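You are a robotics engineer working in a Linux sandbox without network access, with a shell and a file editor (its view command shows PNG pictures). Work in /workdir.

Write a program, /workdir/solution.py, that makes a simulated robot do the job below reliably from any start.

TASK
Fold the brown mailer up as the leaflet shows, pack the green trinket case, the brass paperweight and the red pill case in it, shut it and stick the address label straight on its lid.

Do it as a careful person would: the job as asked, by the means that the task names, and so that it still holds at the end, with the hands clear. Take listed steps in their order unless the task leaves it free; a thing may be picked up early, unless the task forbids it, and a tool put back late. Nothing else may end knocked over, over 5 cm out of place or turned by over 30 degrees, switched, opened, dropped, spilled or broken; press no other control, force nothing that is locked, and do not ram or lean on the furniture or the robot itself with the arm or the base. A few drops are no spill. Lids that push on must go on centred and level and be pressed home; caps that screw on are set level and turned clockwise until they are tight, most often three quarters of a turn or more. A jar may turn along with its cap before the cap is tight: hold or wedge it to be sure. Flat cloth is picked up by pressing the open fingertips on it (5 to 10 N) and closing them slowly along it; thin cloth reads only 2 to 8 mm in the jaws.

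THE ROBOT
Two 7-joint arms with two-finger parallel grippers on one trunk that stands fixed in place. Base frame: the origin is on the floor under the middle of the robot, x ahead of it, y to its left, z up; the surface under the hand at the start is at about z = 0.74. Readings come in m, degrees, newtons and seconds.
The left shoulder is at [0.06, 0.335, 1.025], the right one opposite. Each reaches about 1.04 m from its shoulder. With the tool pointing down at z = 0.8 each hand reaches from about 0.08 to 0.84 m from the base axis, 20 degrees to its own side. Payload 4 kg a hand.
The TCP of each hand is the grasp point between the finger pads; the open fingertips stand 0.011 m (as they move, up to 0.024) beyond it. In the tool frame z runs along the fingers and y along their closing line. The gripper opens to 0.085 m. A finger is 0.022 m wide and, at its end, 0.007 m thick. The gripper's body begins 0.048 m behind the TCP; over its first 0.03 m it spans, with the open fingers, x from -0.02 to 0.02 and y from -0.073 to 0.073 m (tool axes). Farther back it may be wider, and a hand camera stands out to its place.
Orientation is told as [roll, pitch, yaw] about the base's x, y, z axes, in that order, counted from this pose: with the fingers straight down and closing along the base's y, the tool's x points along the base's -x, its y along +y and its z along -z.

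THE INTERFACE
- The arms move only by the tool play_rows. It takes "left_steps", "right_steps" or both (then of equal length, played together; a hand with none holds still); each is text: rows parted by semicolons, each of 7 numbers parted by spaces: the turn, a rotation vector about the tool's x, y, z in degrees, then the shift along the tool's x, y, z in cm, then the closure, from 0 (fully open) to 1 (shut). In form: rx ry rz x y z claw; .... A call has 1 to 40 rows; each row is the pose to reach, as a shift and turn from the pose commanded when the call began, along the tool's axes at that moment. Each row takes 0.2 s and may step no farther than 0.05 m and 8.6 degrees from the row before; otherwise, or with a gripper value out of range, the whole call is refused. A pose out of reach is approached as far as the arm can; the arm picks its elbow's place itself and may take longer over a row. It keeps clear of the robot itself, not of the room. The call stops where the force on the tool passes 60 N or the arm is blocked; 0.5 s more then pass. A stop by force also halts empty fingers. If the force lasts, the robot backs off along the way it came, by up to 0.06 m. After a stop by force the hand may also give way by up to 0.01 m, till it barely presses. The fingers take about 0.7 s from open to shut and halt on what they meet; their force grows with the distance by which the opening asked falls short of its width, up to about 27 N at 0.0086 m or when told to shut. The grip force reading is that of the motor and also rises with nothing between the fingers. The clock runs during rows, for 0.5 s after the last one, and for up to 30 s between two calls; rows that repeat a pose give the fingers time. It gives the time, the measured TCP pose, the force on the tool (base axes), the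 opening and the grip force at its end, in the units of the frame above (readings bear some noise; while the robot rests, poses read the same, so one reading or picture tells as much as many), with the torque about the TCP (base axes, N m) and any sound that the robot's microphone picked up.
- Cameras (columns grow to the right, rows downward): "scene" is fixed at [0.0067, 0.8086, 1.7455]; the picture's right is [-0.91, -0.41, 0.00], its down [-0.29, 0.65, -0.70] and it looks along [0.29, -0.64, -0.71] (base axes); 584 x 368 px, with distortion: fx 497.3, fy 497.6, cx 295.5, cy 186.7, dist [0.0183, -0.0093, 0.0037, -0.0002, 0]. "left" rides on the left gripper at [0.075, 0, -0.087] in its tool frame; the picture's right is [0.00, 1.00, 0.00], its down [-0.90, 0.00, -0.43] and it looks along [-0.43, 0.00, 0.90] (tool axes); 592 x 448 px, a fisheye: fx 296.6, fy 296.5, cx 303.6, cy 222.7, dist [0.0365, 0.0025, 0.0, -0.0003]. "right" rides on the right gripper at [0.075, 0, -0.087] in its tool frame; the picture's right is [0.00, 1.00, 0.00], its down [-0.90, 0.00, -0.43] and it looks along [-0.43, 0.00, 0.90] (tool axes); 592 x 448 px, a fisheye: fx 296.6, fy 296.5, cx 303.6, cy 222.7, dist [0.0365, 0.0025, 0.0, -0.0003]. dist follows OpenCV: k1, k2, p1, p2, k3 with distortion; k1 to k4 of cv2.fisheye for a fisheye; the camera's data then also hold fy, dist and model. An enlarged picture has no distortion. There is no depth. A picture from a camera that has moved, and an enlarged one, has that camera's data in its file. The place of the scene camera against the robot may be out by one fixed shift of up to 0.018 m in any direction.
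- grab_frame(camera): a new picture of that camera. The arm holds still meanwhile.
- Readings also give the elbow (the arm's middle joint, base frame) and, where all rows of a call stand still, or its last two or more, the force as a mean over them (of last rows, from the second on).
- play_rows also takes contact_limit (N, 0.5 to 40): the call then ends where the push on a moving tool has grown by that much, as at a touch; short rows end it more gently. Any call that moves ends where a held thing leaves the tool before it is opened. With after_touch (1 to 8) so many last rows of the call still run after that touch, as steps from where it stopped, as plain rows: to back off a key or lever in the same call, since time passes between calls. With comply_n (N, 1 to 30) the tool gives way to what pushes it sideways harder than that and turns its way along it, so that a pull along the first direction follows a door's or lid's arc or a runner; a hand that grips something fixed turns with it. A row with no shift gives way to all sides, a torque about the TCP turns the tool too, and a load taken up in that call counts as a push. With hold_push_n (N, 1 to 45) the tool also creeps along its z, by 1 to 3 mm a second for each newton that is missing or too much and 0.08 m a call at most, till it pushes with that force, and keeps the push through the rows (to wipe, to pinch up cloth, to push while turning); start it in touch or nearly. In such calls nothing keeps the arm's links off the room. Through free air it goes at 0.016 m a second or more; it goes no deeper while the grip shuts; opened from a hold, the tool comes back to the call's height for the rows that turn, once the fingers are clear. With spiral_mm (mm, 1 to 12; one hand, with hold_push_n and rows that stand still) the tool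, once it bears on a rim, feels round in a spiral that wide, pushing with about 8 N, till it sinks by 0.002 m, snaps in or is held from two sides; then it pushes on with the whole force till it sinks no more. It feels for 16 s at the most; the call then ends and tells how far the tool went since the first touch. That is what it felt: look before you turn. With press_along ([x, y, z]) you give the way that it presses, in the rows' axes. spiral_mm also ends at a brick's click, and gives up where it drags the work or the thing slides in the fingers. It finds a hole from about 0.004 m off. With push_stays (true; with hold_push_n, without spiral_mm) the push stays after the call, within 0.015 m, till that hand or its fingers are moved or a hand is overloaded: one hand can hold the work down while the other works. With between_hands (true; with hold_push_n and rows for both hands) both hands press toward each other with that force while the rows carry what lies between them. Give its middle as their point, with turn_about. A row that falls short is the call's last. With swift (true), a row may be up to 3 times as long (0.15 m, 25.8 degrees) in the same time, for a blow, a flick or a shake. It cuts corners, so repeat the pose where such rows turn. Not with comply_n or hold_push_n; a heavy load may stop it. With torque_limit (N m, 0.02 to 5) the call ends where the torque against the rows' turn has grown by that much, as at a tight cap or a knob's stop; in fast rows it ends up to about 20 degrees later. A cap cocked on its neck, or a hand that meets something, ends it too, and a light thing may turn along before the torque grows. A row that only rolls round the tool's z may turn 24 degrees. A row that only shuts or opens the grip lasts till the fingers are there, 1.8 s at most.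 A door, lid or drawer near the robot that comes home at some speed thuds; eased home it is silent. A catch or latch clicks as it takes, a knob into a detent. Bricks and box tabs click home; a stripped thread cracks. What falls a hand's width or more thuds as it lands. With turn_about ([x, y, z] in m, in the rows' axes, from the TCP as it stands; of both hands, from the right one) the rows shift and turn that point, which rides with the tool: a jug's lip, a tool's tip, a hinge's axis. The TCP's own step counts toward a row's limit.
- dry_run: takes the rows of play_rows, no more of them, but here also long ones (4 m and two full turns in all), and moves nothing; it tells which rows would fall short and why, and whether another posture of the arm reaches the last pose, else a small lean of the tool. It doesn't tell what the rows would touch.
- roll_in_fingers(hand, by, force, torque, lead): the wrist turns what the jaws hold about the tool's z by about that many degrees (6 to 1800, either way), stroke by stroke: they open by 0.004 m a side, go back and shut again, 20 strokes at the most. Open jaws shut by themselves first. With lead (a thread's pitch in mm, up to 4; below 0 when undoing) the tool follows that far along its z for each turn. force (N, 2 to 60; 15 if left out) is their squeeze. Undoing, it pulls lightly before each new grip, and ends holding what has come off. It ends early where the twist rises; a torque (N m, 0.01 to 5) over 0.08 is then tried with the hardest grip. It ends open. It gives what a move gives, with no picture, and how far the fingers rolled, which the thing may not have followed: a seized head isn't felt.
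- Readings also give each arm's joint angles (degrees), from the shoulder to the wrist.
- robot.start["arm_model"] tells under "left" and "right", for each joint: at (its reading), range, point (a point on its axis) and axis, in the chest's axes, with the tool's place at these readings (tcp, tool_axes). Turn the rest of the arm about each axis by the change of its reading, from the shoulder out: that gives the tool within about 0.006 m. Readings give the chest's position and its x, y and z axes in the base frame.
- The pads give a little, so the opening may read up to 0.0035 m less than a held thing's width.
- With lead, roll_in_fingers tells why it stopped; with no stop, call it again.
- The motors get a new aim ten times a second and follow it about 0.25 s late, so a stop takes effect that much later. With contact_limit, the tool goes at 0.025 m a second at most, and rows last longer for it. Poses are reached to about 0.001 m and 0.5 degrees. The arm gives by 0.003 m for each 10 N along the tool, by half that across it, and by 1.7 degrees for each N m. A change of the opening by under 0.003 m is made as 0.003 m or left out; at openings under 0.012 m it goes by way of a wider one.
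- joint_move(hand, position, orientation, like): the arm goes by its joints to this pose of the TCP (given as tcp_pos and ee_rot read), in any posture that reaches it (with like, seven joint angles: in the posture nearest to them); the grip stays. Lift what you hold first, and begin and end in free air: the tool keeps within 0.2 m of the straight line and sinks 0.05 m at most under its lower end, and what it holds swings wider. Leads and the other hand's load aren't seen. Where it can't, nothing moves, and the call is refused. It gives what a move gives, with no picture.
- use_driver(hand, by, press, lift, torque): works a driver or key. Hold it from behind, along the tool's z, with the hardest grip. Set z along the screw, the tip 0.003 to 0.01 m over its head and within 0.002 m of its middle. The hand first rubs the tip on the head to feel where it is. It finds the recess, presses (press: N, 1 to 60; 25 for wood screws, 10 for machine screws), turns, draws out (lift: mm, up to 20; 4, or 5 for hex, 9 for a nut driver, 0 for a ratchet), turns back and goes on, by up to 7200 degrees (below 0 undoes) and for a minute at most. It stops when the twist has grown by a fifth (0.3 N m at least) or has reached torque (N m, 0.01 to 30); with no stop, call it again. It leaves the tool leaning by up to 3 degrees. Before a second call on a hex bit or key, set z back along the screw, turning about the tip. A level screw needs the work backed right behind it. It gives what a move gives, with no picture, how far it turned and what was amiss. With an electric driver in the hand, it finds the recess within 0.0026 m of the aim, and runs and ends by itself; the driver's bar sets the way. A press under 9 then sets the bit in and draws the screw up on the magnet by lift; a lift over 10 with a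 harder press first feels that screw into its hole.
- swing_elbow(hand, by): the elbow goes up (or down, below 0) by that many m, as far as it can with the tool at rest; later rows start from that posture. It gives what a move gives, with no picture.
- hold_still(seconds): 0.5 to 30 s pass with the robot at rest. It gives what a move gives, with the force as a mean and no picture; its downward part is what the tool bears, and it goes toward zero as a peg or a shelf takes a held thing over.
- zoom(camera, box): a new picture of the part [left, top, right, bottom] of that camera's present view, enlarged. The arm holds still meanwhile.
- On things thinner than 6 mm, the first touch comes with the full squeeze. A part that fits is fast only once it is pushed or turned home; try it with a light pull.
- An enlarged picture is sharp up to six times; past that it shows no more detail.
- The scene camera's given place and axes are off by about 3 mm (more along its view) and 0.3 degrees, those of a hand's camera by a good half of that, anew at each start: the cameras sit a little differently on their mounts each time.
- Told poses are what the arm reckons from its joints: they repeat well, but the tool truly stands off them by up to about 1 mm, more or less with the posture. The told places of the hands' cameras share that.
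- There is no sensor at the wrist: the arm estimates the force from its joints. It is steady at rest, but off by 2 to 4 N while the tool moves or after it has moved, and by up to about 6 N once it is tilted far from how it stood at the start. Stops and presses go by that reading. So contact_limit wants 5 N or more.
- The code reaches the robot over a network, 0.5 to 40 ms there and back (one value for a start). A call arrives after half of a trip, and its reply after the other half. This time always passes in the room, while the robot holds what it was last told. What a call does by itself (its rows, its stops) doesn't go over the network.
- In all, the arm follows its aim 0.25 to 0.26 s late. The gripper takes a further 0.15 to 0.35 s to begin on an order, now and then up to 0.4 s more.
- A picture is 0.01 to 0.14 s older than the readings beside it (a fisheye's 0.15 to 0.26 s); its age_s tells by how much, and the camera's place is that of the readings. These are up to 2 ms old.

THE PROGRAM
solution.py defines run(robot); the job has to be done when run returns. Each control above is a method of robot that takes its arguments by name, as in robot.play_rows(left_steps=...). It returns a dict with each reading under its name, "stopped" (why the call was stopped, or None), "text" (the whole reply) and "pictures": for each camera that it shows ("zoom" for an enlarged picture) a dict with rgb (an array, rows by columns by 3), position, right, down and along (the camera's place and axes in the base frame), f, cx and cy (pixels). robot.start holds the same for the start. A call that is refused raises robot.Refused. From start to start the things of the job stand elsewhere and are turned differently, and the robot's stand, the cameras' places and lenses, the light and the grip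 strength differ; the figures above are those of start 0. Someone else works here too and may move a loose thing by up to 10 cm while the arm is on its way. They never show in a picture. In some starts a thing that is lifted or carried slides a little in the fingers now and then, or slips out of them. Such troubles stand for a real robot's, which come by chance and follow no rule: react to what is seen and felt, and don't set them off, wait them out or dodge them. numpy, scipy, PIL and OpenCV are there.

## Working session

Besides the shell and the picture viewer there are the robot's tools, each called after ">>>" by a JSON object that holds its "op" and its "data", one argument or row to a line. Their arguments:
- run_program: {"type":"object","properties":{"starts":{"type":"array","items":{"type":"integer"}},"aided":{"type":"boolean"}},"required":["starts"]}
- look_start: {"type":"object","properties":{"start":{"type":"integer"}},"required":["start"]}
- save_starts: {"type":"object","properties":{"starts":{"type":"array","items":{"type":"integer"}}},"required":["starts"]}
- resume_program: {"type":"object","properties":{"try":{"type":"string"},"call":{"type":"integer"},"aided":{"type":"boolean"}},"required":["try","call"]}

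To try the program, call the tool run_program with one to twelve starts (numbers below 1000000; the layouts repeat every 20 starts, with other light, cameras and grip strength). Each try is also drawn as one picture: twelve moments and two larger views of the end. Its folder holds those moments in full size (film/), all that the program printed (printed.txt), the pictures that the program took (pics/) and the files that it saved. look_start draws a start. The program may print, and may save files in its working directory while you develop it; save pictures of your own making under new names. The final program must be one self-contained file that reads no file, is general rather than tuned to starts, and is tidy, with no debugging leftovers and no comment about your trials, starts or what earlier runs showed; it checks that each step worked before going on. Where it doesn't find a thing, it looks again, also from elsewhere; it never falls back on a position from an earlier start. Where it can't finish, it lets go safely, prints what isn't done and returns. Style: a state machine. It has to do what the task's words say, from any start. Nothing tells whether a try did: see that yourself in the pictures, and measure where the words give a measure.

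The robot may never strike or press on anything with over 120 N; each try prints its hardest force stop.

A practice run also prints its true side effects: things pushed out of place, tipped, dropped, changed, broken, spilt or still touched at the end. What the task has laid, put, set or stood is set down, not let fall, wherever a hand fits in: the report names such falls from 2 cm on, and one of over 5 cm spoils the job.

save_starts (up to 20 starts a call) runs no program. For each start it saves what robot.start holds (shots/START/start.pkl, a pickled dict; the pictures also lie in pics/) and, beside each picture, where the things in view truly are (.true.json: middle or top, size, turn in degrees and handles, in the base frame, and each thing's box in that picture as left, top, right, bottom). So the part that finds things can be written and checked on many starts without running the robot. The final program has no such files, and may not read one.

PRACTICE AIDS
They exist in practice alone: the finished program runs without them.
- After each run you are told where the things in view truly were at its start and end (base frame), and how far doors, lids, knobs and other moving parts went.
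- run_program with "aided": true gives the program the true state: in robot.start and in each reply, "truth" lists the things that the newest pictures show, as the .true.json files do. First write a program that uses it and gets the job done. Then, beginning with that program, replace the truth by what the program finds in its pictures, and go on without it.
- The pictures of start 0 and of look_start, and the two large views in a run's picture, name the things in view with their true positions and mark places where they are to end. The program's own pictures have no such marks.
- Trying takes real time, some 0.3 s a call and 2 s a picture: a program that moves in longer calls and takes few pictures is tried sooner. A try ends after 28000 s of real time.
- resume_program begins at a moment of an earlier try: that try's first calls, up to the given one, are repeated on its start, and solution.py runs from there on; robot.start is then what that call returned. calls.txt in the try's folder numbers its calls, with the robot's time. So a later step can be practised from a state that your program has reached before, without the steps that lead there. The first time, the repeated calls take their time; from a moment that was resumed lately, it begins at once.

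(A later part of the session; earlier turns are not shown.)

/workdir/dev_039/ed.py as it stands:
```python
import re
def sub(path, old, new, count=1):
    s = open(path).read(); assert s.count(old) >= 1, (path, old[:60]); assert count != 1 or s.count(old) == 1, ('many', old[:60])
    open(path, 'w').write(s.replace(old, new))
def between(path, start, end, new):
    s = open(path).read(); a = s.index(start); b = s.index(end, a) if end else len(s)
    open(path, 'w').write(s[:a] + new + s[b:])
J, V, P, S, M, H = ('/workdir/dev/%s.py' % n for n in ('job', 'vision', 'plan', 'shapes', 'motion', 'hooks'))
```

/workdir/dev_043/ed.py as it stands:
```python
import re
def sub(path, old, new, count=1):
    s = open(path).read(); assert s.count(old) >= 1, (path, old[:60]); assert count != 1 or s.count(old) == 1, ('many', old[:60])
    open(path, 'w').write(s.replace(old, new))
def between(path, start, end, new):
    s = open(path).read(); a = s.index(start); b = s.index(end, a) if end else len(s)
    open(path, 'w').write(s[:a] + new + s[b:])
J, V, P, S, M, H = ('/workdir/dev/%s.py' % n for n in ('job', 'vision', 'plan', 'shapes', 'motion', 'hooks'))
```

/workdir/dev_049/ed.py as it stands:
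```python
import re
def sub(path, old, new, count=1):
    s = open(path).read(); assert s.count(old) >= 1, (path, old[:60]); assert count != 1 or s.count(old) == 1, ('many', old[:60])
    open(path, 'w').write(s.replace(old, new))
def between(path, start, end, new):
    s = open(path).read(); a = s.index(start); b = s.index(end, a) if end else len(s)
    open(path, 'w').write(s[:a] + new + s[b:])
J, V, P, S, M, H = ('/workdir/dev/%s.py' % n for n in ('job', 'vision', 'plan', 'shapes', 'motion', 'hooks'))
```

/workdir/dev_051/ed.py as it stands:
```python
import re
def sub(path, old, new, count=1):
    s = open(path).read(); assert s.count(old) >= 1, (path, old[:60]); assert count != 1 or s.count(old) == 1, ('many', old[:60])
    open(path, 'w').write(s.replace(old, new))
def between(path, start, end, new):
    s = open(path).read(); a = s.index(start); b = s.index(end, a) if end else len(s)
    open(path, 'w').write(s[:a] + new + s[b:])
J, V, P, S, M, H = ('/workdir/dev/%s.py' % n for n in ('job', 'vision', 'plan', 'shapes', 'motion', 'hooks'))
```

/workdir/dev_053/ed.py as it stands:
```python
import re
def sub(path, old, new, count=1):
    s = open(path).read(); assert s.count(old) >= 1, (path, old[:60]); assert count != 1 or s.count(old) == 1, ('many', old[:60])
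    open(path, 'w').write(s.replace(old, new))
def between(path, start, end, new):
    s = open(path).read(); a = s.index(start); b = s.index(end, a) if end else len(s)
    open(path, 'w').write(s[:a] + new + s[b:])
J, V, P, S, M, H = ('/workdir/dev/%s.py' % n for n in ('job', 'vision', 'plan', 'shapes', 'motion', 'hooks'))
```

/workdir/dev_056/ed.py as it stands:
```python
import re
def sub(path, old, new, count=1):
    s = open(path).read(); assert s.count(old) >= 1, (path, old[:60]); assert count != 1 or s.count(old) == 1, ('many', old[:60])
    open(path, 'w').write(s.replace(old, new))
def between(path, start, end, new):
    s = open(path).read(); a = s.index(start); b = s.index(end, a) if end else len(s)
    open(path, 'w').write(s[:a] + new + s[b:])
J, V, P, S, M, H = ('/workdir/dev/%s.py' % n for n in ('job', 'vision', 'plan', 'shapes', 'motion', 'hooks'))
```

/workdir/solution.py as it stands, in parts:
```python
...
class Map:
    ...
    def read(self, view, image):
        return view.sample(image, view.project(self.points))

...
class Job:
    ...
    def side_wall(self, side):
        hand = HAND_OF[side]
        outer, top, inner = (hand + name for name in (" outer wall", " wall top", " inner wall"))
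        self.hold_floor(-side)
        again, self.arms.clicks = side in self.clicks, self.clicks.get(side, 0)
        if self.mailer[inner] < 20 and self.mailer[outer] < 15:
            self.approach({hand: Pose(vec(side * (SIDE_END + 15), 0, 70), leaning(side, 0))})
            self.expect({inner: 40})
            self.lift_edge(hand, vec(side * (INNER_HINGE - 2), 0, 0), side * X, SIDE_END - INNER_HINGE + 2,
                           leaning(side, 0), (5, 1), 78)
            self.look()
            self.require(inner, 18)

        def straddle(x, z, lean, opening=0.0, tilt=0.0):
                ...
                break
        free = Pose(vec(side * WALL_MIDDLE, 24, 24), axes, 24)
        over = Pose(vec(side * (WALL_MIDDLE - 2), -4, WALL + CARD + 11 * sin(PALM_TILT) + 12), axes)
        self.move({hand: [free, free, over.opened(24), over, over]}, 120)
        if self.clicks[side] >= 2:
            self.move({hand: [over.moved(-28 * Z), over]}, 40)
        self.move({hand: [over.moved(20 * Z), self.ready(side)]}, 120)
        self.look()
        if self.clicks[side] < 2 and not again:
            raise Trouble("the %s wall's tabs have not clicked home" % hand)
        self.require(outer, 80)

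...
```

View /workdir/v.png

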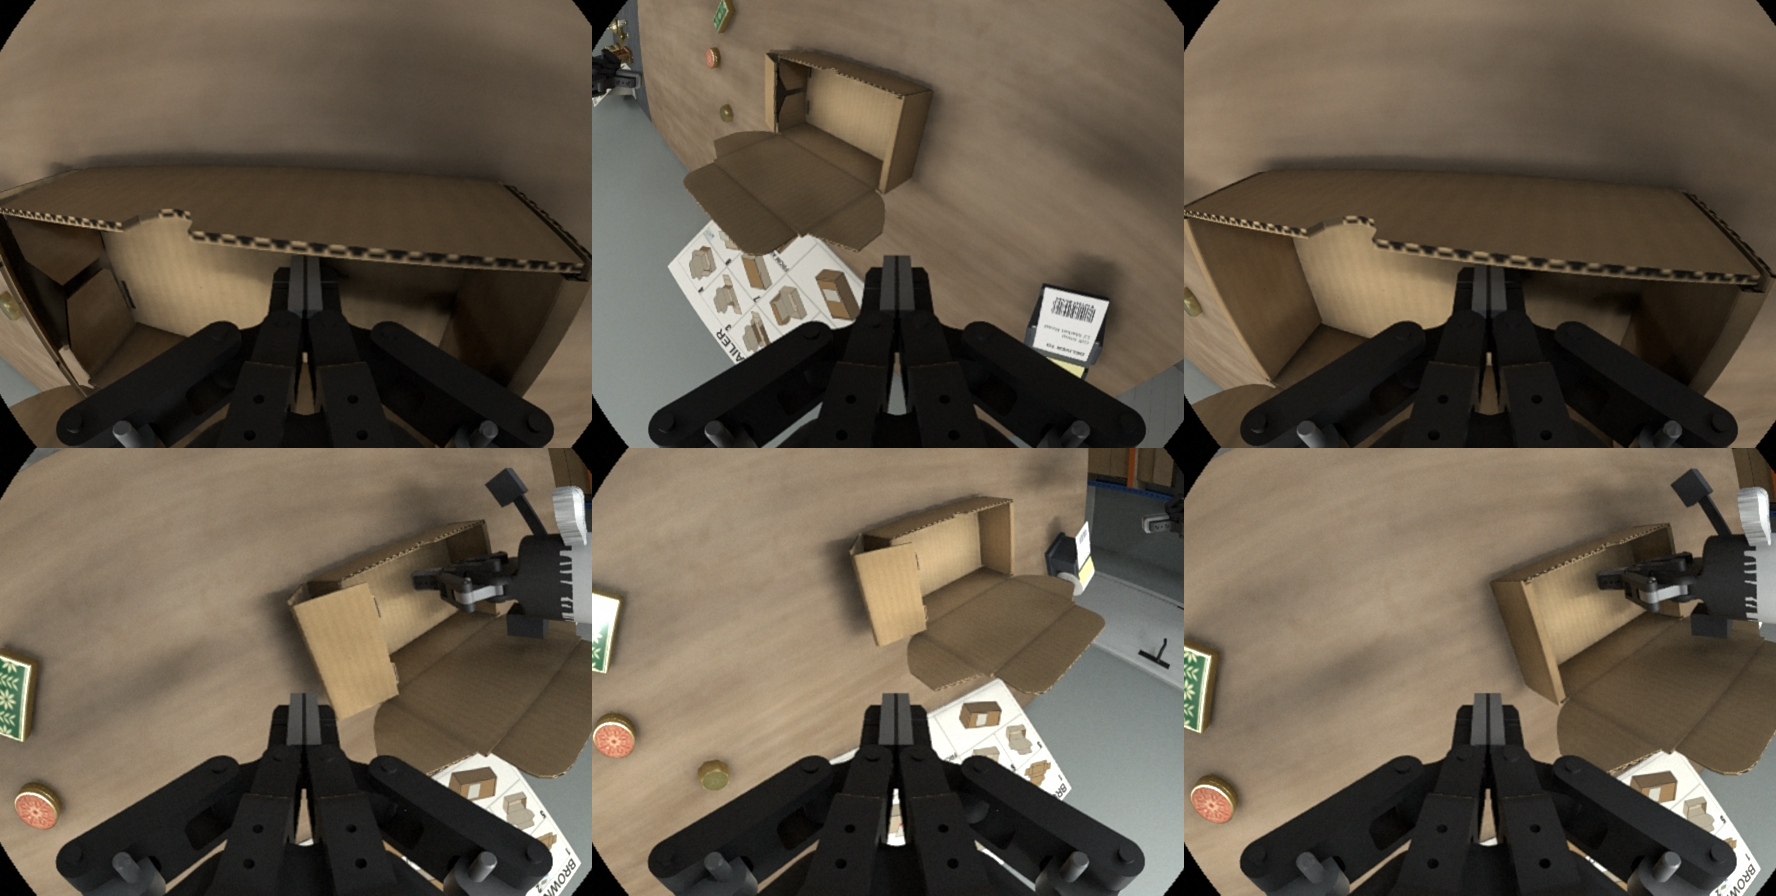

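```bash
cd /workdir && grep -l "clicked home" runs/*/printed.txt runs/*/log.txt 2>/dev/null | while read f; do echo $f $(grep -c "clicked home" $f); done; cat runs/0{39,43,50,52,54,56}_*/printed.txt | grep "^Could" | sed 's/[0-9]\+/N/g; s/(stopped.*//' | sort | uniq -c | sort -rn
```

```text
runs/056_start155/printed.txt 1
      8 Could not take the label: the label is not in sight.
      6 Could not take the label: a move ended early (out of reach).
      6 Could not pack the paperweight: the brass paperweight is not in the fingers.
      6 Could not lay the blank out: a move ended early 
      6 Could not find the things: the flat mailer is not in sight.
      4 Could not pack the pill case: a move ended early 
      3 Could not pack the trinket case: a move ended early 
      2 Could not pack the paperweight: a move ended early 
      1 Could not raise the front wall: the front wall stands at N degrees.
      1 Could not press the label down: a move ended early 
      1 Could not pack the trinket case: the green trinket case is not in the fingers.
      1 Could not pack the pill case: the red pill case is not in the fingers.
      1 Could not pack the pill case: it found no way there; nothing moved.
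      1 Could not lock the right wall: the right wall's tabs have not clicked home.
      1 Could not lay the blank out: the red pill case is not in the fingers.
      1 Could not lay the blank out: the mailer does not slide.
      1 Could not lay the blank out: the green trinket case is not in the fingers.
      1 Could not lay the blank out: the brass paperweight is not in the fingers.
```

```bash
cd /workdir && cat > /tmp/e4.py <<'E'
exec(open('/workdir/dev/ed.py').read())
sub(J,'''        again, self.arms.clicks = side in self.clicks, self.clicks.get(side, 0)
''','''        self.arms.clicks = self.clicks.get(side, 0)
''')
sub(J,'''        if self.clicks[side] < 2 and not again:
''','''        if self.clicks[side] < 2:
''')
E
python3 /tmp/e4.py; cat dev/{motion,shapes,vision,plan,job,main}.py > solution.py; awk 'length>120' solution.py; python3 -c "import ast;ast.parse(open('solution.py').read());print('ok')"; python3 -m pyflakes solution.py 2>&1 | head; grep -n "again\b" solution.py | head -20; diff <(cat dev_053/{motion,shapes,vision,plan,job,main}.py) solution.py; rm -rf dev_057; cp -r dev dev_057
```

```text
ok
python3.13: No module named pyflakes
4:states of `STATES`; one that fails is tried again after the hands have withdrawn and looked anew. Lengths are in mm,
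979:    """A step did not come off; `back_to` names an earlier state whose work has to be done again."""
1044:        """Gives an arm whose joints are far from the usual posture that posture again, high above the table."""
1073:        """Finds the mailer again and returns how far it has moved."""
1729:        """Finds the label on its dispenser again and returns how far it has moved, or None."""
1799:        """Lays the label on and tacks its rear end down; one that is askew is lifted off and laid again."""
283a284,288
>     def edged_up_to(self, back):
>         kept = self.points[:, 1] < back
>         self.points, self.tangents = self.points[kept], self.tangents[kept]
>         return self
> 
352a358,359
> FREE_END = Body([Panel("label", centred(LABEL_WIDTH, LABEL_LENGTH)).edged_up_to(8)], 0.0, "paper")
> LABEL_AND_ROLL = Body([Panel("strip", rectangle(-30, -42, 30, 122))], 0.0, "paper")
600a608,615
> def calibrated(views, blank):
>     """Fits the flat mailer and, afresh, how the cameras sit on their mounts; gives its state and the matched share."""
>     lens = views[0].lens
>     lens.update(dict.fromkeys(lens, 0.0))
>     errors = {name: 2.5 if name[1] in LENS_ERRORS[:3] else 0.3 for name in lens}
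>     return fit(views, MAILER, blank, {**PLACE, **errors})[:2]
> 
> 
605c620
<     state, matched, _ = fit(views, MAILER, MAILER.lying(x, y, yaw), PLACE)
---
>     state, matched = calibrated(views, MAILER.lying(x, y, yaw))
662c677
<     """The label that waits on its dispenser, with its free end toward the robot."""
---
>     """The label that waits on its dispenser, by its free end; under its rear part a plate may glare as white as it."""
668,671c683,686
<         x, y, yaw = plane.match(np.float32(np.where(seen, image, 0.4)), LABEL, range(-170, -5, 6), 9)
<         state, matched, doubt = fit([view], LABEL, LABEL.lying(x, y, yaw, LABEL_HEIGHT), PLACE, (6, 4, 4))
<         if matched > 0.7 and max(doubt.values()) < 2.5:
<             found.append((doubt["yaw"] / matched ** 2, state))
---
>         x, y, yaw = plane.match(np.float32(np.where(seen, image, 0.4)), LABEL_AND_ROLL, range(-170, -5, 6), 9)
>         state, matched, doubt = fit([view], FREE_END, LABEL.lying(x, y, yaw, LABEL_HEIGHT), PLACE, (10, 6, 4, 4))
>         if matched > 0.87 and max(doubt.values()) < 2.5:
>             found.append((doubt["yaw"], state))
1095,1098c1110,1111
<         errors = {name: 2.5 if name[1] in LENS_ERRORS[:3] else 0.3 for name in self.lens}
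<         self.lens.update(dict.fromkeys(self.lens, 0.0))
<         blank, matched, _ = fit([v.learn_table(blank) for v in views], MAILER, blank, {**PLACE, **errors})
<         label, edge = find_label(views[:2] + views[-2:]), find_table_edge(views)
---
>         blank, matched = calibrated([v.learn_table(blank) for v in views], blank)
>         label, edge = self.seek_label(views), find_table_edge(views)
1105a1119,1127
>     def seek_label(self, views):
>         """Looks for the label in the left hand's views, and then from other places."""
>         label = find_label([v for v in views if v.hand == "left"])
>         for x, y in ((400, 350), (560, 330), (440, 260)):
>             if label is None:
>                 self.world_travel({"left": Pose(vec(x, y, TABLE + 300), TOOL_DOWN, FULL_OPEN)})
>                 label = find_label(self.views(["left"]))
>         return label
> 
1486c1508
<         again, self.arms.clicks = side in self.clicks, self.clicks.get(side, 0)
---
>         self.arms.clicks = self.clicks.get(side, 0)
1525c1547
<         if self.clicks[side] < 2 and not again:
---
>         if self.clicks[side] < 2:
1746a1769
>         spot += (-45, 0, 45)[len(self.ways_tried) % 3] * np.cross(unit(home), Z)
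```

>>> {"op": "run_program", "data": {
  "starts": [145,148,151,154,156,157,158,159,162,164,173,175]
}}

```text
start 145: the program ran to its end; ended at 856 s after 521 calls; force stops 0; side effects: none; picture: runs/057_start145/film.png
truly, at the start (base frame, m): brown mailer middle [0.472, -0.053, 0.741], turned -66.0 degrees; green trinket case middle [0.578, -0.313, 0.748], turned -72.0 degrees; brown mailer inside top [0.476, -0.051, 0.743], turned -66.0 degrees; brass paperweight middle [0.416, -0.333, 0.748], turned -119.0 degrees; red pill case middle [0.374, -0.231, 0.749], turned 150.0 degrees; address label middle [0.396, 0.278, 0.815], turned -77.0 degrees; brown mailer right inner wall middle [0.552, -0.233, 0.741], turned to 0.0 degrees (shut 90.0, open 0.0); brown mailer right wall top middle [0.539, -0.204, 0.741], turned to 0.0 degrees (shut 90.0, open 0.0); brown mailer right front ear middle [0.446, -0.201, 0.741], turned to -0.0 degrees (shut 90.0, open 0.0); brown mailer right outer wall middle [0.526, -0.174, 0.741], turned to -0.0 degrees (shut 90.0, open 0.0); brown mailer right back ear middle [0.6, -0.133, 0.741], turned to 0.0 degrees (shut 90.0, open 0.0); brown mailer left outer wall middle [0.419, 0.068, 0.741], turned to -0.0 degrees (shut 90.0, open 0.0); brown mailer left wall top middle [0.406, 0.098, 0.741], turned to 0.0 degrees (shut 90.0, open 0.0); brown mailer left back ear middle [0.499, 0.095, 0.741], turned to 0.0 degrees (shut 90.0, open 0.0); brown mailer left inner wall middle [0.393, 0.127, 0.741], turned to 0.0 degrees (shut 90.0, open 0.0); brown mailer left front ear middle [0.345, 0.028, 0.741], turned to -0.0 degrees (shut 90.0, open 0.0)
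truly, at the end (base frame, m): address label middle [0.527, -0.091, 0.799], turned -87.0 degrees; brown mailer lid middle [0.525, -0.07, 0.797], turned to 91.5 degrees (shut 90.0, open 0.0); brown mailer left wall top middle [0.519, 0.03, 0.8], turned to 88.4 degrees (shut 90.0, open 0.0); brown mailer right wall top middle [0.53, -0.171, 0.799], turned to 90.9 degrees (shut 90.0, open 0.0); brown mailer left lid wing middle [0.52, 0.02, 0.776], turned to 94.1 degrees (shut 90.0, open 0.0); brown mailer left inner wall middle [0.52, 0.026, 0.771], turned to 90.9 degrees (shut 90.0, open 0.0); brown mailer back wall middle [0.581, -0.067, 0.771], turned to 90.9 degrees (shut 90.0, open 0.0); brown mailer left outer wall middle [0.519, 0.033, 0.771], turned to 89.5 degrees (shut 90.0, open 0.0); brown mailer front wall middle [0.468, -0.074, 0.77], turned to 89.4 degrees (shut 90.0, open 0.0); brown mailer tuck flap middle [0.471, -0.073, 0.769], turned to 88.0 degrees (shut 90.0, open 0.0); brown mailer right outer wall middle [0.53, -0.174, 0.771], turned to 89.5 degrees (shut 90.0, open 0.0); brown mailer right lid wing middle [0.53, -0.16, 0.776], turned to 95.2 degrees (shut 90.0, open 0.0); brown mailer right inner wall middle [0.53, -0.167, 0.771], turned to 88.4 degrees (shut 90.0, open 0.0); label dispenser middle [0.469, 0.295, 0.782], turned -77.0 degrees; mailer leaflet middle [0.948, -0.009, 0.873], turned -101.0 degrees
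truly, parts that move: brown mailer right inner wall turns from 90 (shut) to 0 (open) degrees: 0 at the start, 0 to 128.1 on the way, 88.4 at the end; brown mailer right wall top turns from 90 (shut) to 0 (open) degrees: 0 at the start, 0 to 93.6 on the way, 90.9 at the end; brown mailer right front ear turns from 90 (shut) to 0 (open) degrees: -0 at the start, -73.3 to 149.1 on the way, 89.5 at the end; brown mailer right outer wall turns from 90 (shut) to 0 (open) degrees: -0 at the start, -0.1 to 90.5 on the way, 89.5 at the end; brown mailer right back ear turns from 90 (shut) to 0 (open) degrees: 0 at the start, -42.4 to 150 on the way, 89.5 at the end; brown mailer left outer wall turns from 90 (shut) to 0 (open) degrees: -0 at the start, -0.1 to 90.5 on the way, 89.5 at the end; brown mailer left wall top turns from 90 (shut) to 0 (open) degrees: 0 at the start, 0 to 92.1 on the way, 88.4 at the end; brown mailer left back ear turns from 90 (shut) to 0 (open) degrees: 0 at the start, -42.4 to 149.6 on the way, 89.5 at the end
Could not lay the blank out: a move ended early (stopped in row 1 (right hand): the held thing left the tool; the commanded pose is now the measured one).
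Could not pack the pill case: a move ended early (stopped in row 5 (right hand): the held thing left the tool; the commanded pose is now the measured one).
Could not pack the pill case: a move ended early (stopped in row 2 (right hand): the held thing left the tool; the commanded pose is now the measured one).
The mailer is packed and shut; the label lies 0.3 degrees askew.

start 148: the program ran to its end; ended at 796 s after 457 calls; force stops 0; side effects: none; picture: runs/057_start148/film.png
truly, at the start (base frame, m): brown mailer middle [0.413, 0.182, 0.741], turned -90.0 degrees; green trinket case middle [0.634, -0.057, 0.748], turned 89.0 degrees; brown mailer inside top [0.417, 0.182, 0.743], turned -90.0 degrees; brass paperweight middle [0.473, -0.144, 0.748], turned -174.0 degrees; red pill case middle [0.368, -0.26, 0.749], turned -77.0 degrees; address label middle [0.483, 0.411, 0.815], turned -97.0 degrees; label dispenser middle [0.557, 0.401, 0.782], turned -97.0 degrees; brown mailer left back ear middle [0.497, 0.307, 0.741], turned to 0.0 degrees (shut 90.0, open 0.0); brown mailer left lid wing middle [0.583, 0.296, 0.741], turned to 0.0 degrees (shut 90.0, open 0.0); brown mailer left wall top middle [0.412, 0.347, 0.741], turned to 0.0 degrees (shut 90.0, open 0.0); brown mailer left inner wall middle [0.412, 0.378, 0.741], turned to 0.0 degrees (shut 90.0, open 0.0); brown mailer left outer wall middle [0.412, 0.314, 0.741], turned to -0.0 degrees (shut 90.0, open 0.0); brown mailer right inner wall middle [0.415, -0.015, 0.741], turned to 0.0 degrees (shut 90.0, open 0.0); brown mailer back wall middle [0.499, 0.182, 0.741], turned to -0.0 degrees (shut 90.0, open 0.0); brown mailer lid middle [0.583, 0.183, 0.741],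 turned to -0.0 degrees (shut 90.0, open 0.0); brown mailer right wall top middle [0.415, 0.017, 0.741], turned to 0.0 degrees (shut 90.0, open 0.0)
truly, at the end (base frame, m): brown mailer middle [0.512, -0.09, 0.741], turned -86.0 degrees; address label middle [0.516, -0.108, 0.799], turned -85.0 degrees; brown mailer right wall top middle [0.519, -0.19, 0.799], turned to 91.1 degrees (shut 90.0, open 0.0); brown mailer lid middle [0.513, -0.09, 0.797], turned to 91.5 degrees (shut 90.0, open 0.0); brown mailer right lid wing middle [0.519, -0.18, 0.776], turned to 94.5 degrees (shut 90.0, open 0.0); brown mailer left wall top middle [0.505, 0.01, 0.8], turned to 89.0 degrees (shut 90.0, open 0.0); brown mailer right inner wall middle [0.519, -0.186, 0.771], turned to 88.2 degrees (shut 90.0, open 0.0); brown mailer right outer wall middle [0.519, -0.193, 0.771], turned to 89.5 degrees (shut 90.0, open 0.0); brown mailer left outer wall middle [0.505, 0.013, 0.771], turned to 89.5 degrees (shut 90.0, open 0.0); brown mailer back wall middle [0.568, -0.086, 0.771], turned to 90.9 degrees (shut 90.0, open 0.0); brown mailer left lid wing middle [0.507, -0.001, 0.776], turned to 96.7 degrees (shut 90.0, open 0.0); brown mailer left inner wall middle [0.505, 0.006, 0.771], turned to 90.3 degrees (shut 90.0, open 0.0); brown mailer tuck flap middle [0.459, -0.094, 0.769], turned to 88.1 degrees (shut 90.0, open 0.0); brown mailer front wall middle [0.456, -0.094, 0.77], turned to 89.4 degrees (shut 90.0, open 0.0); label dispenser middle [0.557, 0.401, 0.782], turned -97.0 degrees
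truly, parts that move: brown mailer left back ear turns from 90 (shut) to 0 (open) degrees: 0 at the start, -40 to 149.6 on the way, 89.5 at the end; brown mailer left lid wing turns from 90 (shut) to 0 (open) degrees: 0 at the start, 0 to 166.1 on the way, 96.7 at the end; brown mailer left wall top turns from 90 (shut) to 0 (open) degrees: 0 at the start, 0 to 93 on the way, 89 at the end; brown mailer left inner wall turns from 90 (shut) to 0 (open) degrees: 0 at the start, 0 to 126.1 on the way, 90.3 at the end; brown mailer left outer wall turns from 90 (shut) to 0 (open) degrees: -0 at the start, -0.1 to 90.5 on the way, 89.5 at the end; brown mailer right inner wall turns from 90 (shut) to 0 (open) degrees: 0 at the start, 0 to 127.6 on the way, 88.2 at the end; brown mailer back wall turns from 90 (shut) to 0 (open) degrees: -0 at the start, -0 to 151.1 on the way, 90.9 at the end; brown mailer lid turns from 90 (shut) to 0 (open) degrees: -0 at the start, -17.1 to 91.5 on the way, 91.5 at the end
The mailer is packed and shut; the label lies 1.4 degrees askew.

start 151: the program ran to its end; ended at 811 s after 473 calls; force stops 0; side effects: none; picture: runs/057_start151/film.png
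truly, at the start (base frame, m): brown mailer middle [0.536, -0.157, 0.741], turned -85.0 degrees; green trinket case middle [0.54, -0.48, 0.748], turned -130.0 degrees; brown mailer inside top [0.54, -0.157, 0.743], turned -85.0 degrees; brass paperweight middle [0.651, -0.48, 0.748], turned -11.0 degrees; red pill case middle [0.409, -0.389, 0.749], turned -131.0 degrees; address label middle [0.652, 0.112, 0.815], turned -88.0 degrees; brown mailer left front ear middle [0.442, -0.039, 0.741], turned to -0.0 degrees (shut 90.0, open 0.0); brown mailer right inner wall middle [0.552, -0.353, 0.741], turned to 0.0 degrees (shut 90.0, open 0.0); brown mailer left inner wall middle [0.521, 0.039, 0.741], turned to 0.0 degrees (shut 90.0, open 0.0); brown mailer left wall top middle [0.523, 0.007, 0.741], turned to 0.0 degrees (shut 90.0, open 0.0); brown mailer left outer wall middle [0.526, -0.025, 0.741], turned to -0.0 degrees (shut 90.0, open 0.0); brown mailer right front ear middle [0.462, -0.288, 0.741], turned to -0.0 degrees (shut 90.0, open 0.0); brown mailer right wall top middle [0.549, -0.322, 0.741], turned to 0.0 degrees (shut 90.0, open 0.0); brown mailer right outer wall middle [0.547, -0.289, 0.741], turned to -0.0 degrees (shut 90.0, open 0.0); brown mailer front wall middle [0.451, -0.164, 0.741], turned to 0.0 degrees (shut 90.0, open 0.0); brown mailer left back ear middle [0.61, -0.026, 0.741], turned to 0.0 degrees (shut 90.0, open 0.0)
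truly, at the end (base frame, m): brown mailer middle [0.523, -0.111, 0.741], turned -86.0 degrees; address label middle [0.526, -0.13, 0.799], turned -86.0 degrees; brown mailer right wall top middle [0.529, -0.211, 0.799], turned to 91.1 degrees (shut 90.0, open 0.0); brown mailer lid middle [0.523, -0.111, 0.797], turned to 91.5 degrees (shut 90.0, open 0.0); brown mailer right lid wing middle [0.529, -0.201, 0.776], turned to 95.4 degrees (shut 90.0, open 0.0); brown mailer left wall top middle [0.516, -0.011, 0.8], turned to 85.4 degrees (shut 90.0, open 0.0); brown mailer right inner wall middle [0.529, -0.207, 0.771], turned to 88.2 degrees (shut 90.0, open 0.0); brown mailer right outer wall middle [0.529, -0.215, 0.771], turned to 89.5 degrees (shut 90.0, open 0.0); brown mailer back wall middle [0.578, -0.108, 0.771], turned to 90.9 degrees (shut 90.0, open 0.0); brown mailer left outer wall middle [0.516, -0.008, 0.771], turned to 89.5 degrees (shut 90.0, open 0.0); brown mailer left lid wing middle [0.518, -0.021, 0.776], turned to 95.7 degrees (shut 90.0, open 0.0); brown mailer left inner wall middle [0.516, -0.015, 0.772], turned to 93.8 degrees (shut 90.0, open 0.0); brown mailer tuck flap middle [0.469, -0.115, 0.769], turned to 88.0 degrees (shut 90.0, open 0.0); brown mailer front wall middle [0.466, -0.115, 0.77], turned to 89.4 degrees (shut 90.0, open 0.0); label dispenser middle [0.726, 0.115, 0.782], turned -88.0 degrees; mailer leaflet middle [0.972, -0.17, 0.873], turned -84.0 degrees
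truly, parts that move: brown mailer left front ear turns from 90 (shut) to 0 (open) degrees: -0 at the start, -73.7 to 152 on the way, 89.5 at the end; brown mailer right inner wall turns from 90 (shut) to 0 (open) degrees: 0 at the start, 0 to 126.5 on the way, 88.2 at the end; brown mailer left inner wall turns from 90 (shut) to 0 (open) degrees: 0 at the start, 0 to 125.7 on the way, 93.8 at the end; brown mailer left wall top turns from 90 (shut) to 0 (open) degrees: 0 at the start, -0.1 to 89.3 on the way, 85.4 at the end; brown mailer left outer wall turns from 90 (shut) to 0 (open) degrees: -0 at the start, -0.1 to 90.5 on the way, 89.5 at the end; brown mailer right front ear turns from 90 (shut) to 0 (open) degrees: -0 at the start, -73.7 to 150.7 on the way, 89.5 at the end; brown mailer right wall top turns from 90 (shut) to 0 (open) degrees: 0 at the start, 0 to 92.8 on the way, 91.1 at the end; brown mailer right outer wall turns from 90 (shut) to 0 (open) degrees: -0 at the start, -0.1 to 90.5 on the way, 89.5 at the end
Could not lay the blank out: the green trinket case is not in the fingers.
The mailer is packed and shut; the label lies 0.5 degrees askew.

start 154: the program ran to its end; ended at 1008 s after 530 calls; force stops 0; side effects: none; picture: runs/057_start154/film.png
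truly, at the start (base frame, m): brown mailer middle [0.45, 0.023, 0.741], turned -109.0 degrees; green trinket case middle [0.466, -0.235, 0.748], turned -173.0 degrees; brown mailer inside top [0.453, 0.022, 0.743], turned -109.0 degrees; brass paperweight middle [0.539, -0.324, 0.748], turned 31.0 degrees; red pill case middle [0.718, -0.2, 0.749], turned 92.0 degrees; address label middle [0.635, 0.259, 0.815], turned -77.0 degrees; brown mailer left back ear middle [0.569, 0.114, 0.741], turned to 0.0 degrees (shut 90.0, open 0.0); brown mailer left outer wall middle [0.492, 0.149, 0.741], turned to -0.0 degrees (shut 90.0, open 0.0); brown mailer left wall top middle [0.502, 0.179, 0.741], turned to 0.0 degrees (shut 90.0, open 0.0); brown mailer right inner wall middle [0.386, -0.163, 0.741], turned to 0.0 degrees (shut 90.0, open 0.0); brown mailer right back ear middle [0.489, -0.122, 0.741], turned to 0.0 degrees (shut 90.0, open 0.0); brown mailer left inner wall middle [0.513, 0.209, 0.741], turned to 0.0 degrees (shut 90.0, open 0.0); brown mailer right wall top middle [0.397, -0.133, 0.741], turned to 0.0 degrees (shut 90.0, open 0.0); brown mailer right lid wing middle [0.575, -0.139, 0.741], turned to 0.0 degrees (shut 90.0, open 0.0); brown mailer back wall middle [0.531, -0.004, 0.741], turned to -0.0 degrees (shut 90.0, open 0.0); brown mailer left lid wing middle [0.647, 0.076, 0.741], turned to 0.0 degrees (shut 90.0, open 0.0)
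truly, at the end (base frame, m): address label middle [0.434, 0.079, 0.74], turned 70.0 degrees; brown mailer left wall top middle [0.511, 0.005, 0.8], turned to 90.1 degrees (shut 90.0, open 0.0); brown mailer left outer wall middle [0.511, 0.008, 0.771], turned to 89.5 degrees (shut 90.0, open 0.0); brown mailer left inner wall middle [0.512, 0.001, 0.771], turned to 89.2 degrees (shut 90.0, open 0.0); label dispenser middle [0.707, 0.276, 0.782], turned -77.0 degrees; brown mailer lid middle [0.516, -0.095, 0.797], turned to 91.3 degrees (shut 90.0, open 0.0); brown mailer front wall middle [0.459, -0.098, 0.77], turned to 89.3 degrees (shut 90.0, open 0.0); brown mailer right wall top middle [0.52, -0.196, 0.799], turned to 91.0 degrees (shut 90.0, open 0.0); brown mailer right outer wall middle [0.52, -0.199, 0.771], turned to 89.5 degrees (shut 90.0, open 0.0); mailer leaflet middle [0.911, -0.045, 0.873], turned -79.0 degrees
truly, parts that move: brown mailer left back ear turns from 90 (shut) to 0 (open) degrees: 0 at the start, -40.6 to 149.5 on the way, 89.5 at the end; brown mailer left outer wall turns from 90 (shut) to 0 (open) degrees: -0 at the start, -0.1 to 90.5 on the way, 89.5 at the end; brown mailer left wall top turns from 90 (shut) to 0 (open) degrees: 0 at the start, 0 to 93.9 on the way, 90.1 at the end; brown mailer right inner wall turns from 90 (shut) to 0 (open) degrees: 0 at the start, 0 to 128.5 on the way, 88.2 at the end; brown mailer right back ear turns from 90 (shut) to 0 (open) degrees: 0 at the start, -40.6 to 148.8 on the way, 89.5 at the end; brown mailer left inner wall turns from 90 (shut) to 0 (open) degrees: 0 at the start, 0 to 127.5 on the way, 89.2 at the end; brown mailer right wall top turns from 90 (shut) to 0 (open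) degrees: 0 at the start, 0 to 93.1 on the way, 91 at the end; brown mailer right lid wing turns from 90 (shut) to 0 (open) degrees: 0 at the start, -26.6 to 166.9 on the way, 96.4 at the end
Could not raise the front wall: the front wall stands at 8 degrees.
Could not pack the trinket case: the green trinket case is not in the fingers.
Could not take the label: the label has stayed on its dispenser.
Could not take the label: the label is not in sight.
Could not take the label: the label is not in sight.
Could not take the label: the label is not in sight.
Could not take the label: the label is not in sight.
Could not take the label: the label is not in sight.
Not done: take the label; stick the label on; press the label down; check the result.

start 156: the program ran to its end; ended at 1036 s after 546 calls; force stops 0; side effects: none; picture: runs/057_start156/film.png
truly, at the start (base frame, m): brown mailer middle [0.486, -0.059, 0.741], turned -73.0 degrees; green trinket case middle [0.631, -0.354, 0.748], turned -19.0 degrees; brown mailer inside top [0.49, -0.058, 0.743], turned -73.0 degrees; brass paperweight middle [0.518, -0.333, 0.748], turned -115.0 degrees; red pill case middle [0.417, -0.387, 0.749], turned -171.0 degrees; address label middle [0.563, 0.251, 0.815], turned -73.0 degrees; brown mailer left front ear middle [0.369, 0.035, 0.741], turned to -0.0 degrees (shut 90.0, open 0.0); brown mailer left outer wall middle [0.447, 0.067, 0.741], turned to -0.0 degrees (shut 90.0, open 0.0); brown mailer left wall top middle [0.437, 0.098, 0.741], turned to 0.0 degrees (shut 90.0, open 0.0); brown mailer left inner wall middle [0.428, 0.129, 0.741], turned to 0.0 degrees (shut 90.0, open 0.0); brown mailer right inner wall middle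 [0.544, -0.247, 0.741], turned to 0.0 degrees (shut 90.0, open 0.0); brown mailer front wall middle [0.404, -0.084, 0.741], turned to 0.0 degrees (shut 90.0, open 0.0); brown mailer right wall top middle [0.535, -0.217, 0.741], turned to 0.0 degrees (shut 90.0, open 0.0); brown mailer left back ear middle [0.529, 0.085, 0.741], turned to 0.0 degrees (shut 90.0, open 0.0); brown mailer right front ear middle [0.442, -0.203, 0.741], turned to -0.0 degrees (shut 90.0, open 0.0); brown mailer right outer wall middle [0.525, -0.186, 0.741], turned to -0.0 degrees (shut 90.0, open 0.0)
truly, at the end (base frame, m): brown mailer inside top [0.529, -0.07, 0.743], turned -86.0 degrees; address label middle [0.43, 0.143, 0.74], turned 91.0 degrees; brown mailer left wall top middle [0.519, 0.03, 0.799], turned to 90.6 degrees (shut 90.0, open 0.0); brown mailer left lid wing middle [0.52, 0.019, 0.776], turned to 96.2 degrees (shut 90.0, open 0.0); brown mailer left outer wall middle [0.519, 0.033, 0.771], turned to 89.5 degrees (shut 90.0, open 0.0); brown mailer left inner wall middle [0.519, 0.026, 0.771], turned to 88.7 degrees (shut 90.0, open 0.0); brown mailer lid middle [0.526, -0.07, 0.797], turned to 91.4 degrees (shut 90.0, open 0.0); label dispenser middle [0.634, 0.273, 0.782], turned -73.0 degrees; brown mailer back wall middle [0.581, -0.067, 0.771], turned to 91.0 degrees (shut 90.0, open 0.0); brown mailer front wall middle [0.468, -0.074, 0.77], turned to 89.3 degrees (shut 90.0, open 0.0); brown mailer right wall top middle [0.531, -0.17, 0.799], turned to 91.1 degrees (shut 90.0, open 0.0); brown mailer right outer wall middle [0.531, -0.174, 0.771], turned to 89.5 degrees (shut 90.0, open 0.0); mailer leaflet middle [0.913, -0.034, 0.873], turned -78.0 degrees
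truly, parts that move: brown mailer left front ear turns from 90 (shut) to 0 (open) degrees: -0 at the start, -73 to 150.1 on the way, 89.5 at the end; brown mailer left outer wall turns from 90 (shut) to 0 (open) degrees: -0 at the start, -0.1 to 90.4 on the way, 89.5 at the end; brown mailer left wall top turns from 90 (shut) to 0 (open) degrees: 0 at the start, 0 to 93.9 on the way, 90.6 at the end; brown mailer left inner wall turns from 90 (shut) to 0 (open) degrees: 0 at the start, 0 to 126 on the way, 88.7 at the end; brown mailer right inner wall turns from 90 (shut) to 0 (open) degrees: 0 at the start, 0 to 127.6 on the way, 88.2 at the end; brown mailer front wall turns from 90 (shut) to 0 (open) degrees: 0 at the start, 0 to 159.3 on the way, 89.3 at the end; brown mailer right wall top turns from 90 (shut) to 0 (open) degrees: 0 at the start, 0 to 92.7 on the way, 91.1 at the end; brown mailer left back ear turns from 90 (shut) to 0 (open) degrees: 0 at the start, -42.4 to 148.7 on the way, 89.5 at the end
Could not lay the blank out: a move ended early (stopped in row 9 (right hand): the held thing left the tool; the commanded pose is now the measured one).
Could not pack the trinket case: a move ended early (stopped in row 7 (right hand): the held thing left the tool; the commanded pose is now the measured one).
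Could not take the label: the label has stayed on its dispenser.
Could not take the label: the label is not in sight.
Could not take the label: the label is not in sight.
Could not take the label: the label is not in sight.
Could not take the label: the label is not in sight.
Could not take the label: the label is not in sight.
Not done: take the label; stick the label on; press the label down; check the result.

start 157: the program ran to its end; ended at 939 s after 567 calls; force stops 0; side effects: none; picture: runs/057_start157/film.png
truly, at the start (base frame, m): brown mailer middle [0.465, -0.03, 0.741], turned -80.0 degrees; green trinket case middle [0.428, -0.292, 0.748], turned 169.0 degrees; brown mailer inside top [0.469, -0.029, 0.743], turned -80.0 degrees; brass paperweight middle [0.452, -0.435, 0.748], turned 36.0 degrees; red pill case middle [0.613, -0.27, 0.749], turned -16.0 degrees; address label middle [0.355, 0.284, 0.815], turned -108.0 degrees; brown mailer left front ear middle [0.36, 0.078, 0.741], turned to -0.0 degrees (shut 90.0, open 0.0); brown mailer front wall middle [0.381, -0.045, 0.741], turned to 0.0 degrees (shut 90.0, open 0.0); brown mailer left outer wall middle [0.442, 0.1, 0.741], turned to -0.0 degrees (shut 90.0, open 0.0); brown mailer left wall top middle [0.436, 0.132, 0.741], turned to 0.0 degrees (shut 90.0, open 0.0); brown mailer left inner wall middle [0.43, 0.163, 0.741], turned to 0.0 degrees (shut 90.0, open 0.0); brown mailer right inner wall middle [0.5, -0.224, 0.741], turned to 0.0 degrees (shut 90.0, open 0.0); brown mailer left back ear middle [0.526, 0.108, 0.741], turned to 0.0 degrees (shut 90.0, open 0.0); label dispenser middle [0.426, 0.261, 0.782], turned -108.0 degrees; brown mailer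 back wall middle [0.55, -0.015, 0.741], turned to -0.0 degrees (shut 90.0, open 0.0); brown mailer right wall top middle [0.494, -0.192, 0.741], turned to 0.0 degrees (shut 90.0, open 0.0)
truly, at the end (base frame, m): brown mailer middle [0.524, -0.068, 0.741], turned -85.0 degrees; address label middle [0.526, -0.087, 0.799], turned -85.0 degrees; brown mailer right wall top middle [0.533, -0.168, 0.799], turned to 91.1 degrees (shut 90.0, open 0.0); brown mailer lid middle [0.525, -0.068, 0.797], turned to 91.5 degrees (shut 90.0, open 0.0); brown mailer right lid wing middle [0.533, -0.158, 0.776], turned to 94.5 degrees (shut 90.0, open 0.0); brown mailer left wall top middle [0.516, 0.032, 0.8], turned to 89.3 degrees (shut 90.0, open 0.0); brown mailer right inner wall middle [0.532, -0.164, 0.771], turned to 88.2 degrees (shut 90.0, open 0.0); brown mailer right outer wall middle [0.533, -0.171, 0.771], turned to 89.5 degrees (shut 90.0, open 0.0); brown mailer left outer wall middle [0.515, 0.035, 0.771], turned to 89.5 degrees (shut 90.0, open 0.0); brown mailer left lid wing middle [0.517, 0.022, 0.776], turned to 95.3 degrees (shut 90.0, open 0.0); brown mailer back wall middle [0.58, -0.063, 0.771], turned to 90.9 degrees (shut 90.0, open 0.0); brown mailer left inner wall middle [0.516, 0.028, 0.771], turned to 90.0 degrees (shut 90.0, open 0.0); brown mailer front wall middle [0.468, -0.073, 0.77], turned to 89.4 degrees (shut 90.0, open 0.0); brown mailer tuck flap middle [0.471, -0.072, 0.769], turned to 88.0 degrees (shut 90.0, open 0.0); label dispenser middle [0.426, 0.261, 0.782], turned -108.0 degrees; mailer leaflet middle [0.897, -0.075, 0.873], turned -104.0 degrees
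truly, parts that move: brown mailer left front ear turns from 90 (shut) to 0 (open) degrees: -0 at the start, -73.5 to 149.8 on the way, 89.5 at the end; brown mailer front wall turns from 90 (shut) to 0 (open) degrees: 0 at the start, 0 to 159.5 on the way, 89.4 at the end; brown mailer left outer wall turns from 90 (shut) to 0 (open) degrees: -0 at the start, -0.1 to 90.5 on the way, 89.5 at the end; brown mailer left wall top turns from 90 (shut) to 0 (open) degrees: 0 at the start, -0.1 to 93 on the way, 89.3 at the end; brown mailer left inner wall turns from 90 (shut) to 0 (open) degrees: 0 at the start, 0 to 126.9 on the way, 90 at the end; brown mailer right inner wall turns from 90 (shut) to 0 (open) degrees: 0 at the start, 0 to 127.2 on the way, 88.2 at the end; brown mailer left back ear turns from 90 (shut) to 0 (open) degrees: 0 at the start, -41.6 to 147.8 on the way, 89.5 at the end; brown mailer back wall turns from 90 (shut) to 0 (open) degrees: -0 at the start, -0 to 151.5 on the way, 90.9 at the end
Could not pack the trinket case: a move ended early (stopped in row 5 (right hand): the held thing left the tool; the commanded pose is now the measured one).
Could not pack the trinket case: the green trinket case is not in the fingers.
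Could not pack the pill case: a move ended early (stopped in row 7 (right hand): the held thing left the tool; the commanded pose is now the measured one).
The mailer is packed and shut; the label lies 0.6 degrees askew.

start 158: the program ran to its end; ended at 717 s after 434 calls; force stops 0; side effects: none; picture: runs/057_start158/film.png
truly, at the start (base frame, m): brown mailer middle [0.475, 0.024, 0.741], turned -68.0 degrees; green trinket case middle [0.379, -0.287, 0.748], turned -149.0 degrees; brown mailer inside top [0.479, 0.026, 0.743], turned -68.0 degrees; brass paperweight middle [0.534, -0.294, 0.748], turned -129.0 degrees; red pill case middle [0.712, -0.218, 0.749], turned 133.0 degrees; address label middle [0.646, 0.291, 0.815], turned -83.0 degrees; brown mailer left back ear middle [0.506, 0.172, 0.741], turned to 0.0 degrees (shut 90.0, open 0.0); brown mailer left lid wing middle [0.59, 0.193, 0.741], turned to 0.0 degrees (shut 90.0, open 0.0); brown mailer left outer wall middle [0.425, 0.147, 0.741], turned to -0.0 degrees (shut 90.0, open 0.0); brown mailer back wall middle [0.555, 0.057, 0.741], turned to -0.0 degrees (shut 90.0, open 0.0); brown mailer left wall top middle [0.413, 0.177, 0.741], turned to 0.0 degrees (shut 90.0, open 0.0); brown mailer left inner wall middle [0.401, 0.206, 0.741], turned to 0.0 degrees (shut 90.0, open 0.0); brown mailer lid middle [0.632, 0.088, 0.741], turned to -0.0 degrees (shut 90.0, open 0.0); brown mailer left front ear middle [0.35, 0.108, 0.741], turned to -0.0 degrees (shut 90.0, open 0.0); brown mailer tuck flap middle [0.707, 0.119, 0.741], turned to -0.0 degrees (shut 90.0, open 0.0); label dispenser middle [0.719, 0.3, 0.782], turned -83.0 degrees
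truly, at the end (base frame, m): brown mailer middle [0.516, -0.088, 0.741], turned -86.0 degrees; address label middle [0.517, -0.106, 0.799], turned -86.0 degrees; brown mailer right wall top middle [0.522, -0.188, 0.799], turned to 91.1 degrees (shut 90.0, open 0.0); brown mailer lid middle [0.516, -0.088, 0.797], turned to 91.5 degrees (shut 90.0, open 0.0); brown mailer right lid wing middle [0.522, -0.178, 0.776], turned to 95.4 degrees (shut 90.0, open 0.0); brown mailer left wall top middle [0.509, 0.012, 0.8], turned to 88.4 degrees (shut 90.0, open 0.0); brown mailer right inner wall middle [0.522, -0.184, 0.771], turned to 88.2 degrees (shut 90.0, open 0.0); brown mailer right outer wall middle [0.522, -0.192, 0.771], turned to 89.5 degrees (shut 90.0, open 0.0); brown mailer back wall middle [0.571, -0.085, 0.771], turned to 90.9 degrees (shut 90.0, open 0.0); brown mailer left outer wall middle [0.509, 0.015, 0.771], turned to 89.5 degrees (shut 90.0, open 0.0); brown mailer left lid wing middle [0.511, 0.001, 0.776], turned to 96.5 degrees (shut 90.0, open 0.0); brown mailer left inner wall middle [0.51, 0.008, 0.771], turned to 90.9 degrees (shut 90.0, open 0.0); brown mailer tuck flap middle [0.462, -0.092, 0.769], turned to 88.1 degrees (shut 90.0, open 0.0); brown mailer front wall middle [0.459, -0.092, 0.77], turned to 89.4 degrees (shut 90.0, open 0.0); label dispenser middle [0.719, 0.3, 0.782], turned -83.0 degrees
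truly, parts that move: brown mailer left back ear turns from 90 (shut) to 0 (open) degrees: 0 at the start, -41.7 to 147.8 on the way, 89.5 at the end; brown mailer left lid wing turns from 90 (shut) to 0 (open) degrees: 0 at the start, 0 to 167.4 on the way, 96.5 at the end; brown mailer left outer wall turns from 90 (shut) to 0 (open) degrees: -0 at the start, -0.1 to 90.4 on the way, 89.5 at the end; brown mailer back wall turns from 90 (shut) to 0 (open) degrees: -0 at the start, -0 to 151.7 on the way, 90.9 at the end; brown mailer left wall top turns from 90 (shut) to 0 (open) degrees: 0 at the start, 0 to 91.8 on the way, 88.4 at the end; brown mailer left inner wall turns from 90 (shut) to 0 (open) degrees: 0 at the start, 0 to 125.6 on the way, 90.9 at the end; brown mailer lid turns from 90 (shut) to 0 (open) degrees: -0 at the start, -16.9 to 91.5 on the way, 91.5 at the end; brown mailer left front ear turns from 90 (shut) to 0 (open) degrees: -0 at the start, -72.5 to 151.1 on the way, 89.5 at the end
The mailer is packed and shut; the label lies 1.0 degrees askew.

start 159: the program ran to its end; ended at 812 s after 467 calls; force stops 0; side effects: none; picture: runs/057_start159/film.png
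truly, at the start (base frame, m): brown mailer middle [0.436, -0.073, 0.741], turned -59.0 degrees; green trinket case middle [0.565, -0.316, 0.748], turned 148.0 degrees; brown mailer inside top [0.44, -0.071, 0.743], turned -59.0 degrees; brass paperweight middle [0.483, -0.383, 0.748], turned -82.0 degrees; red pill case middle [0.585, -0.408, 0.749], turned -179.0 degrees; address label middle [0.495, 0.23, 0.815], turned -105.0 degrees; brown mailer left outer wall middle [0.368, 0.041, 0.741], turned to -0.0 degrees (shut 90.0, open 0.0); brown mailer left wall top middle [0.351, 0.068, 0.741], turned to 0.0 degrees (shut 90.0, open 0.0); brown mailer left front ear middle [0.3, -0.01, 0.741], turned to -0.0 degrees (shut 90.0, open 0.0); brown mailer left inner wall middle [0.335, 0.095, 0.741], turned to 0.0 degrees (shut 90.0, open 0.0); brown mailer left back ear middle [0.444, 0.077, 0.741], turned to 0.0 degrees (shut 90.0, open 0.0); brown mailer front wall middle [0.364, -0.117, 0.741], turned to 0.0 degrees (shut 90.0, open 0.0); brown mailer back wall middle [0.51, -0.029, 0.741], turned to -0.0 degrees (shut 90.0, open 0.0); brown mailer left lid wing middle [0.524, 0.112, 0.741], turned to 0.0 degrees (shut 90.0, open 0.0); brown mailer lid middle [0.582, 0.015, 0.741], turned to -0.0 degrees (shut 90.0, open 0.0); brown mailer right inner wall middle [0.538, -0.241, 0.741], turned to 0.0 degrees (shut 90.0, open 0.0)
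truly, at the end (base frame, m): brown mailer middle [0.522, -0.074, 0.741], turned -87.0 degrees; address label middle [0.524, -0.092, 0.799], turned -87.0 degrees; brown mailer right wall top middle [0.527, -0.174, 0.799], turned to 91.0 degrees (shut 90.0, open 0.0); brown mailer lid middle [0.523, -0.074, 0.797], turned to 91.5 degrees (shut 90.0, open 0.0); brown mailer right lid wing middle [0.528, -0.164, 0.776], turned to 95.2 degrees (shut 90.0, open 0.0); brown mailer left wall top middle [0.517, 0.026, 0.8], turned to 87.3 degrees (shut 90.0, open 0.0); brown mailer right inner wall middle [0.527, -0.17, 0.771], turned to 88.3 degrees (shut 90.0, open 0.0); brown mailer right outer wall middle [0.528, -0.177, 0.771], turned to 89.5 degrees (shut 90.0, open 0.0); brown mailer left outer wall middle [0.516, 0.029, 0.771], turned to 89.5 degrees (shut 90.0, open 0.0); brown mailer back wall middle [0.578, -0.071, 0.771], turned to 90.9 degrees (shut 90.0, open 0.0); brown mailer left lid wing middle [0.518, 0.016, 0.776], turned to 95.9 degrees (shut 90.0, open 0.0); brown mailer left inner wall middle [0.517, 0.022, 0.771], turned to 92.0 degrees (shut 90.0, open 0.0); brown mailer tuck flap middle [0.468, -0.077, 0.769], turned to 88.0 degrees (shut 90.0, open 0.0); brown mailer front wall middle [0.465, -0.077, 0.77], turned to 89.4 degrees (shut 90.0, open 0.0); label dispenser middle [0.567, 0.21, 0.782], turned -105.0 degrees; mailer leaflet middle [0.856, -0.098, 0.873], turned -98.0 degrees
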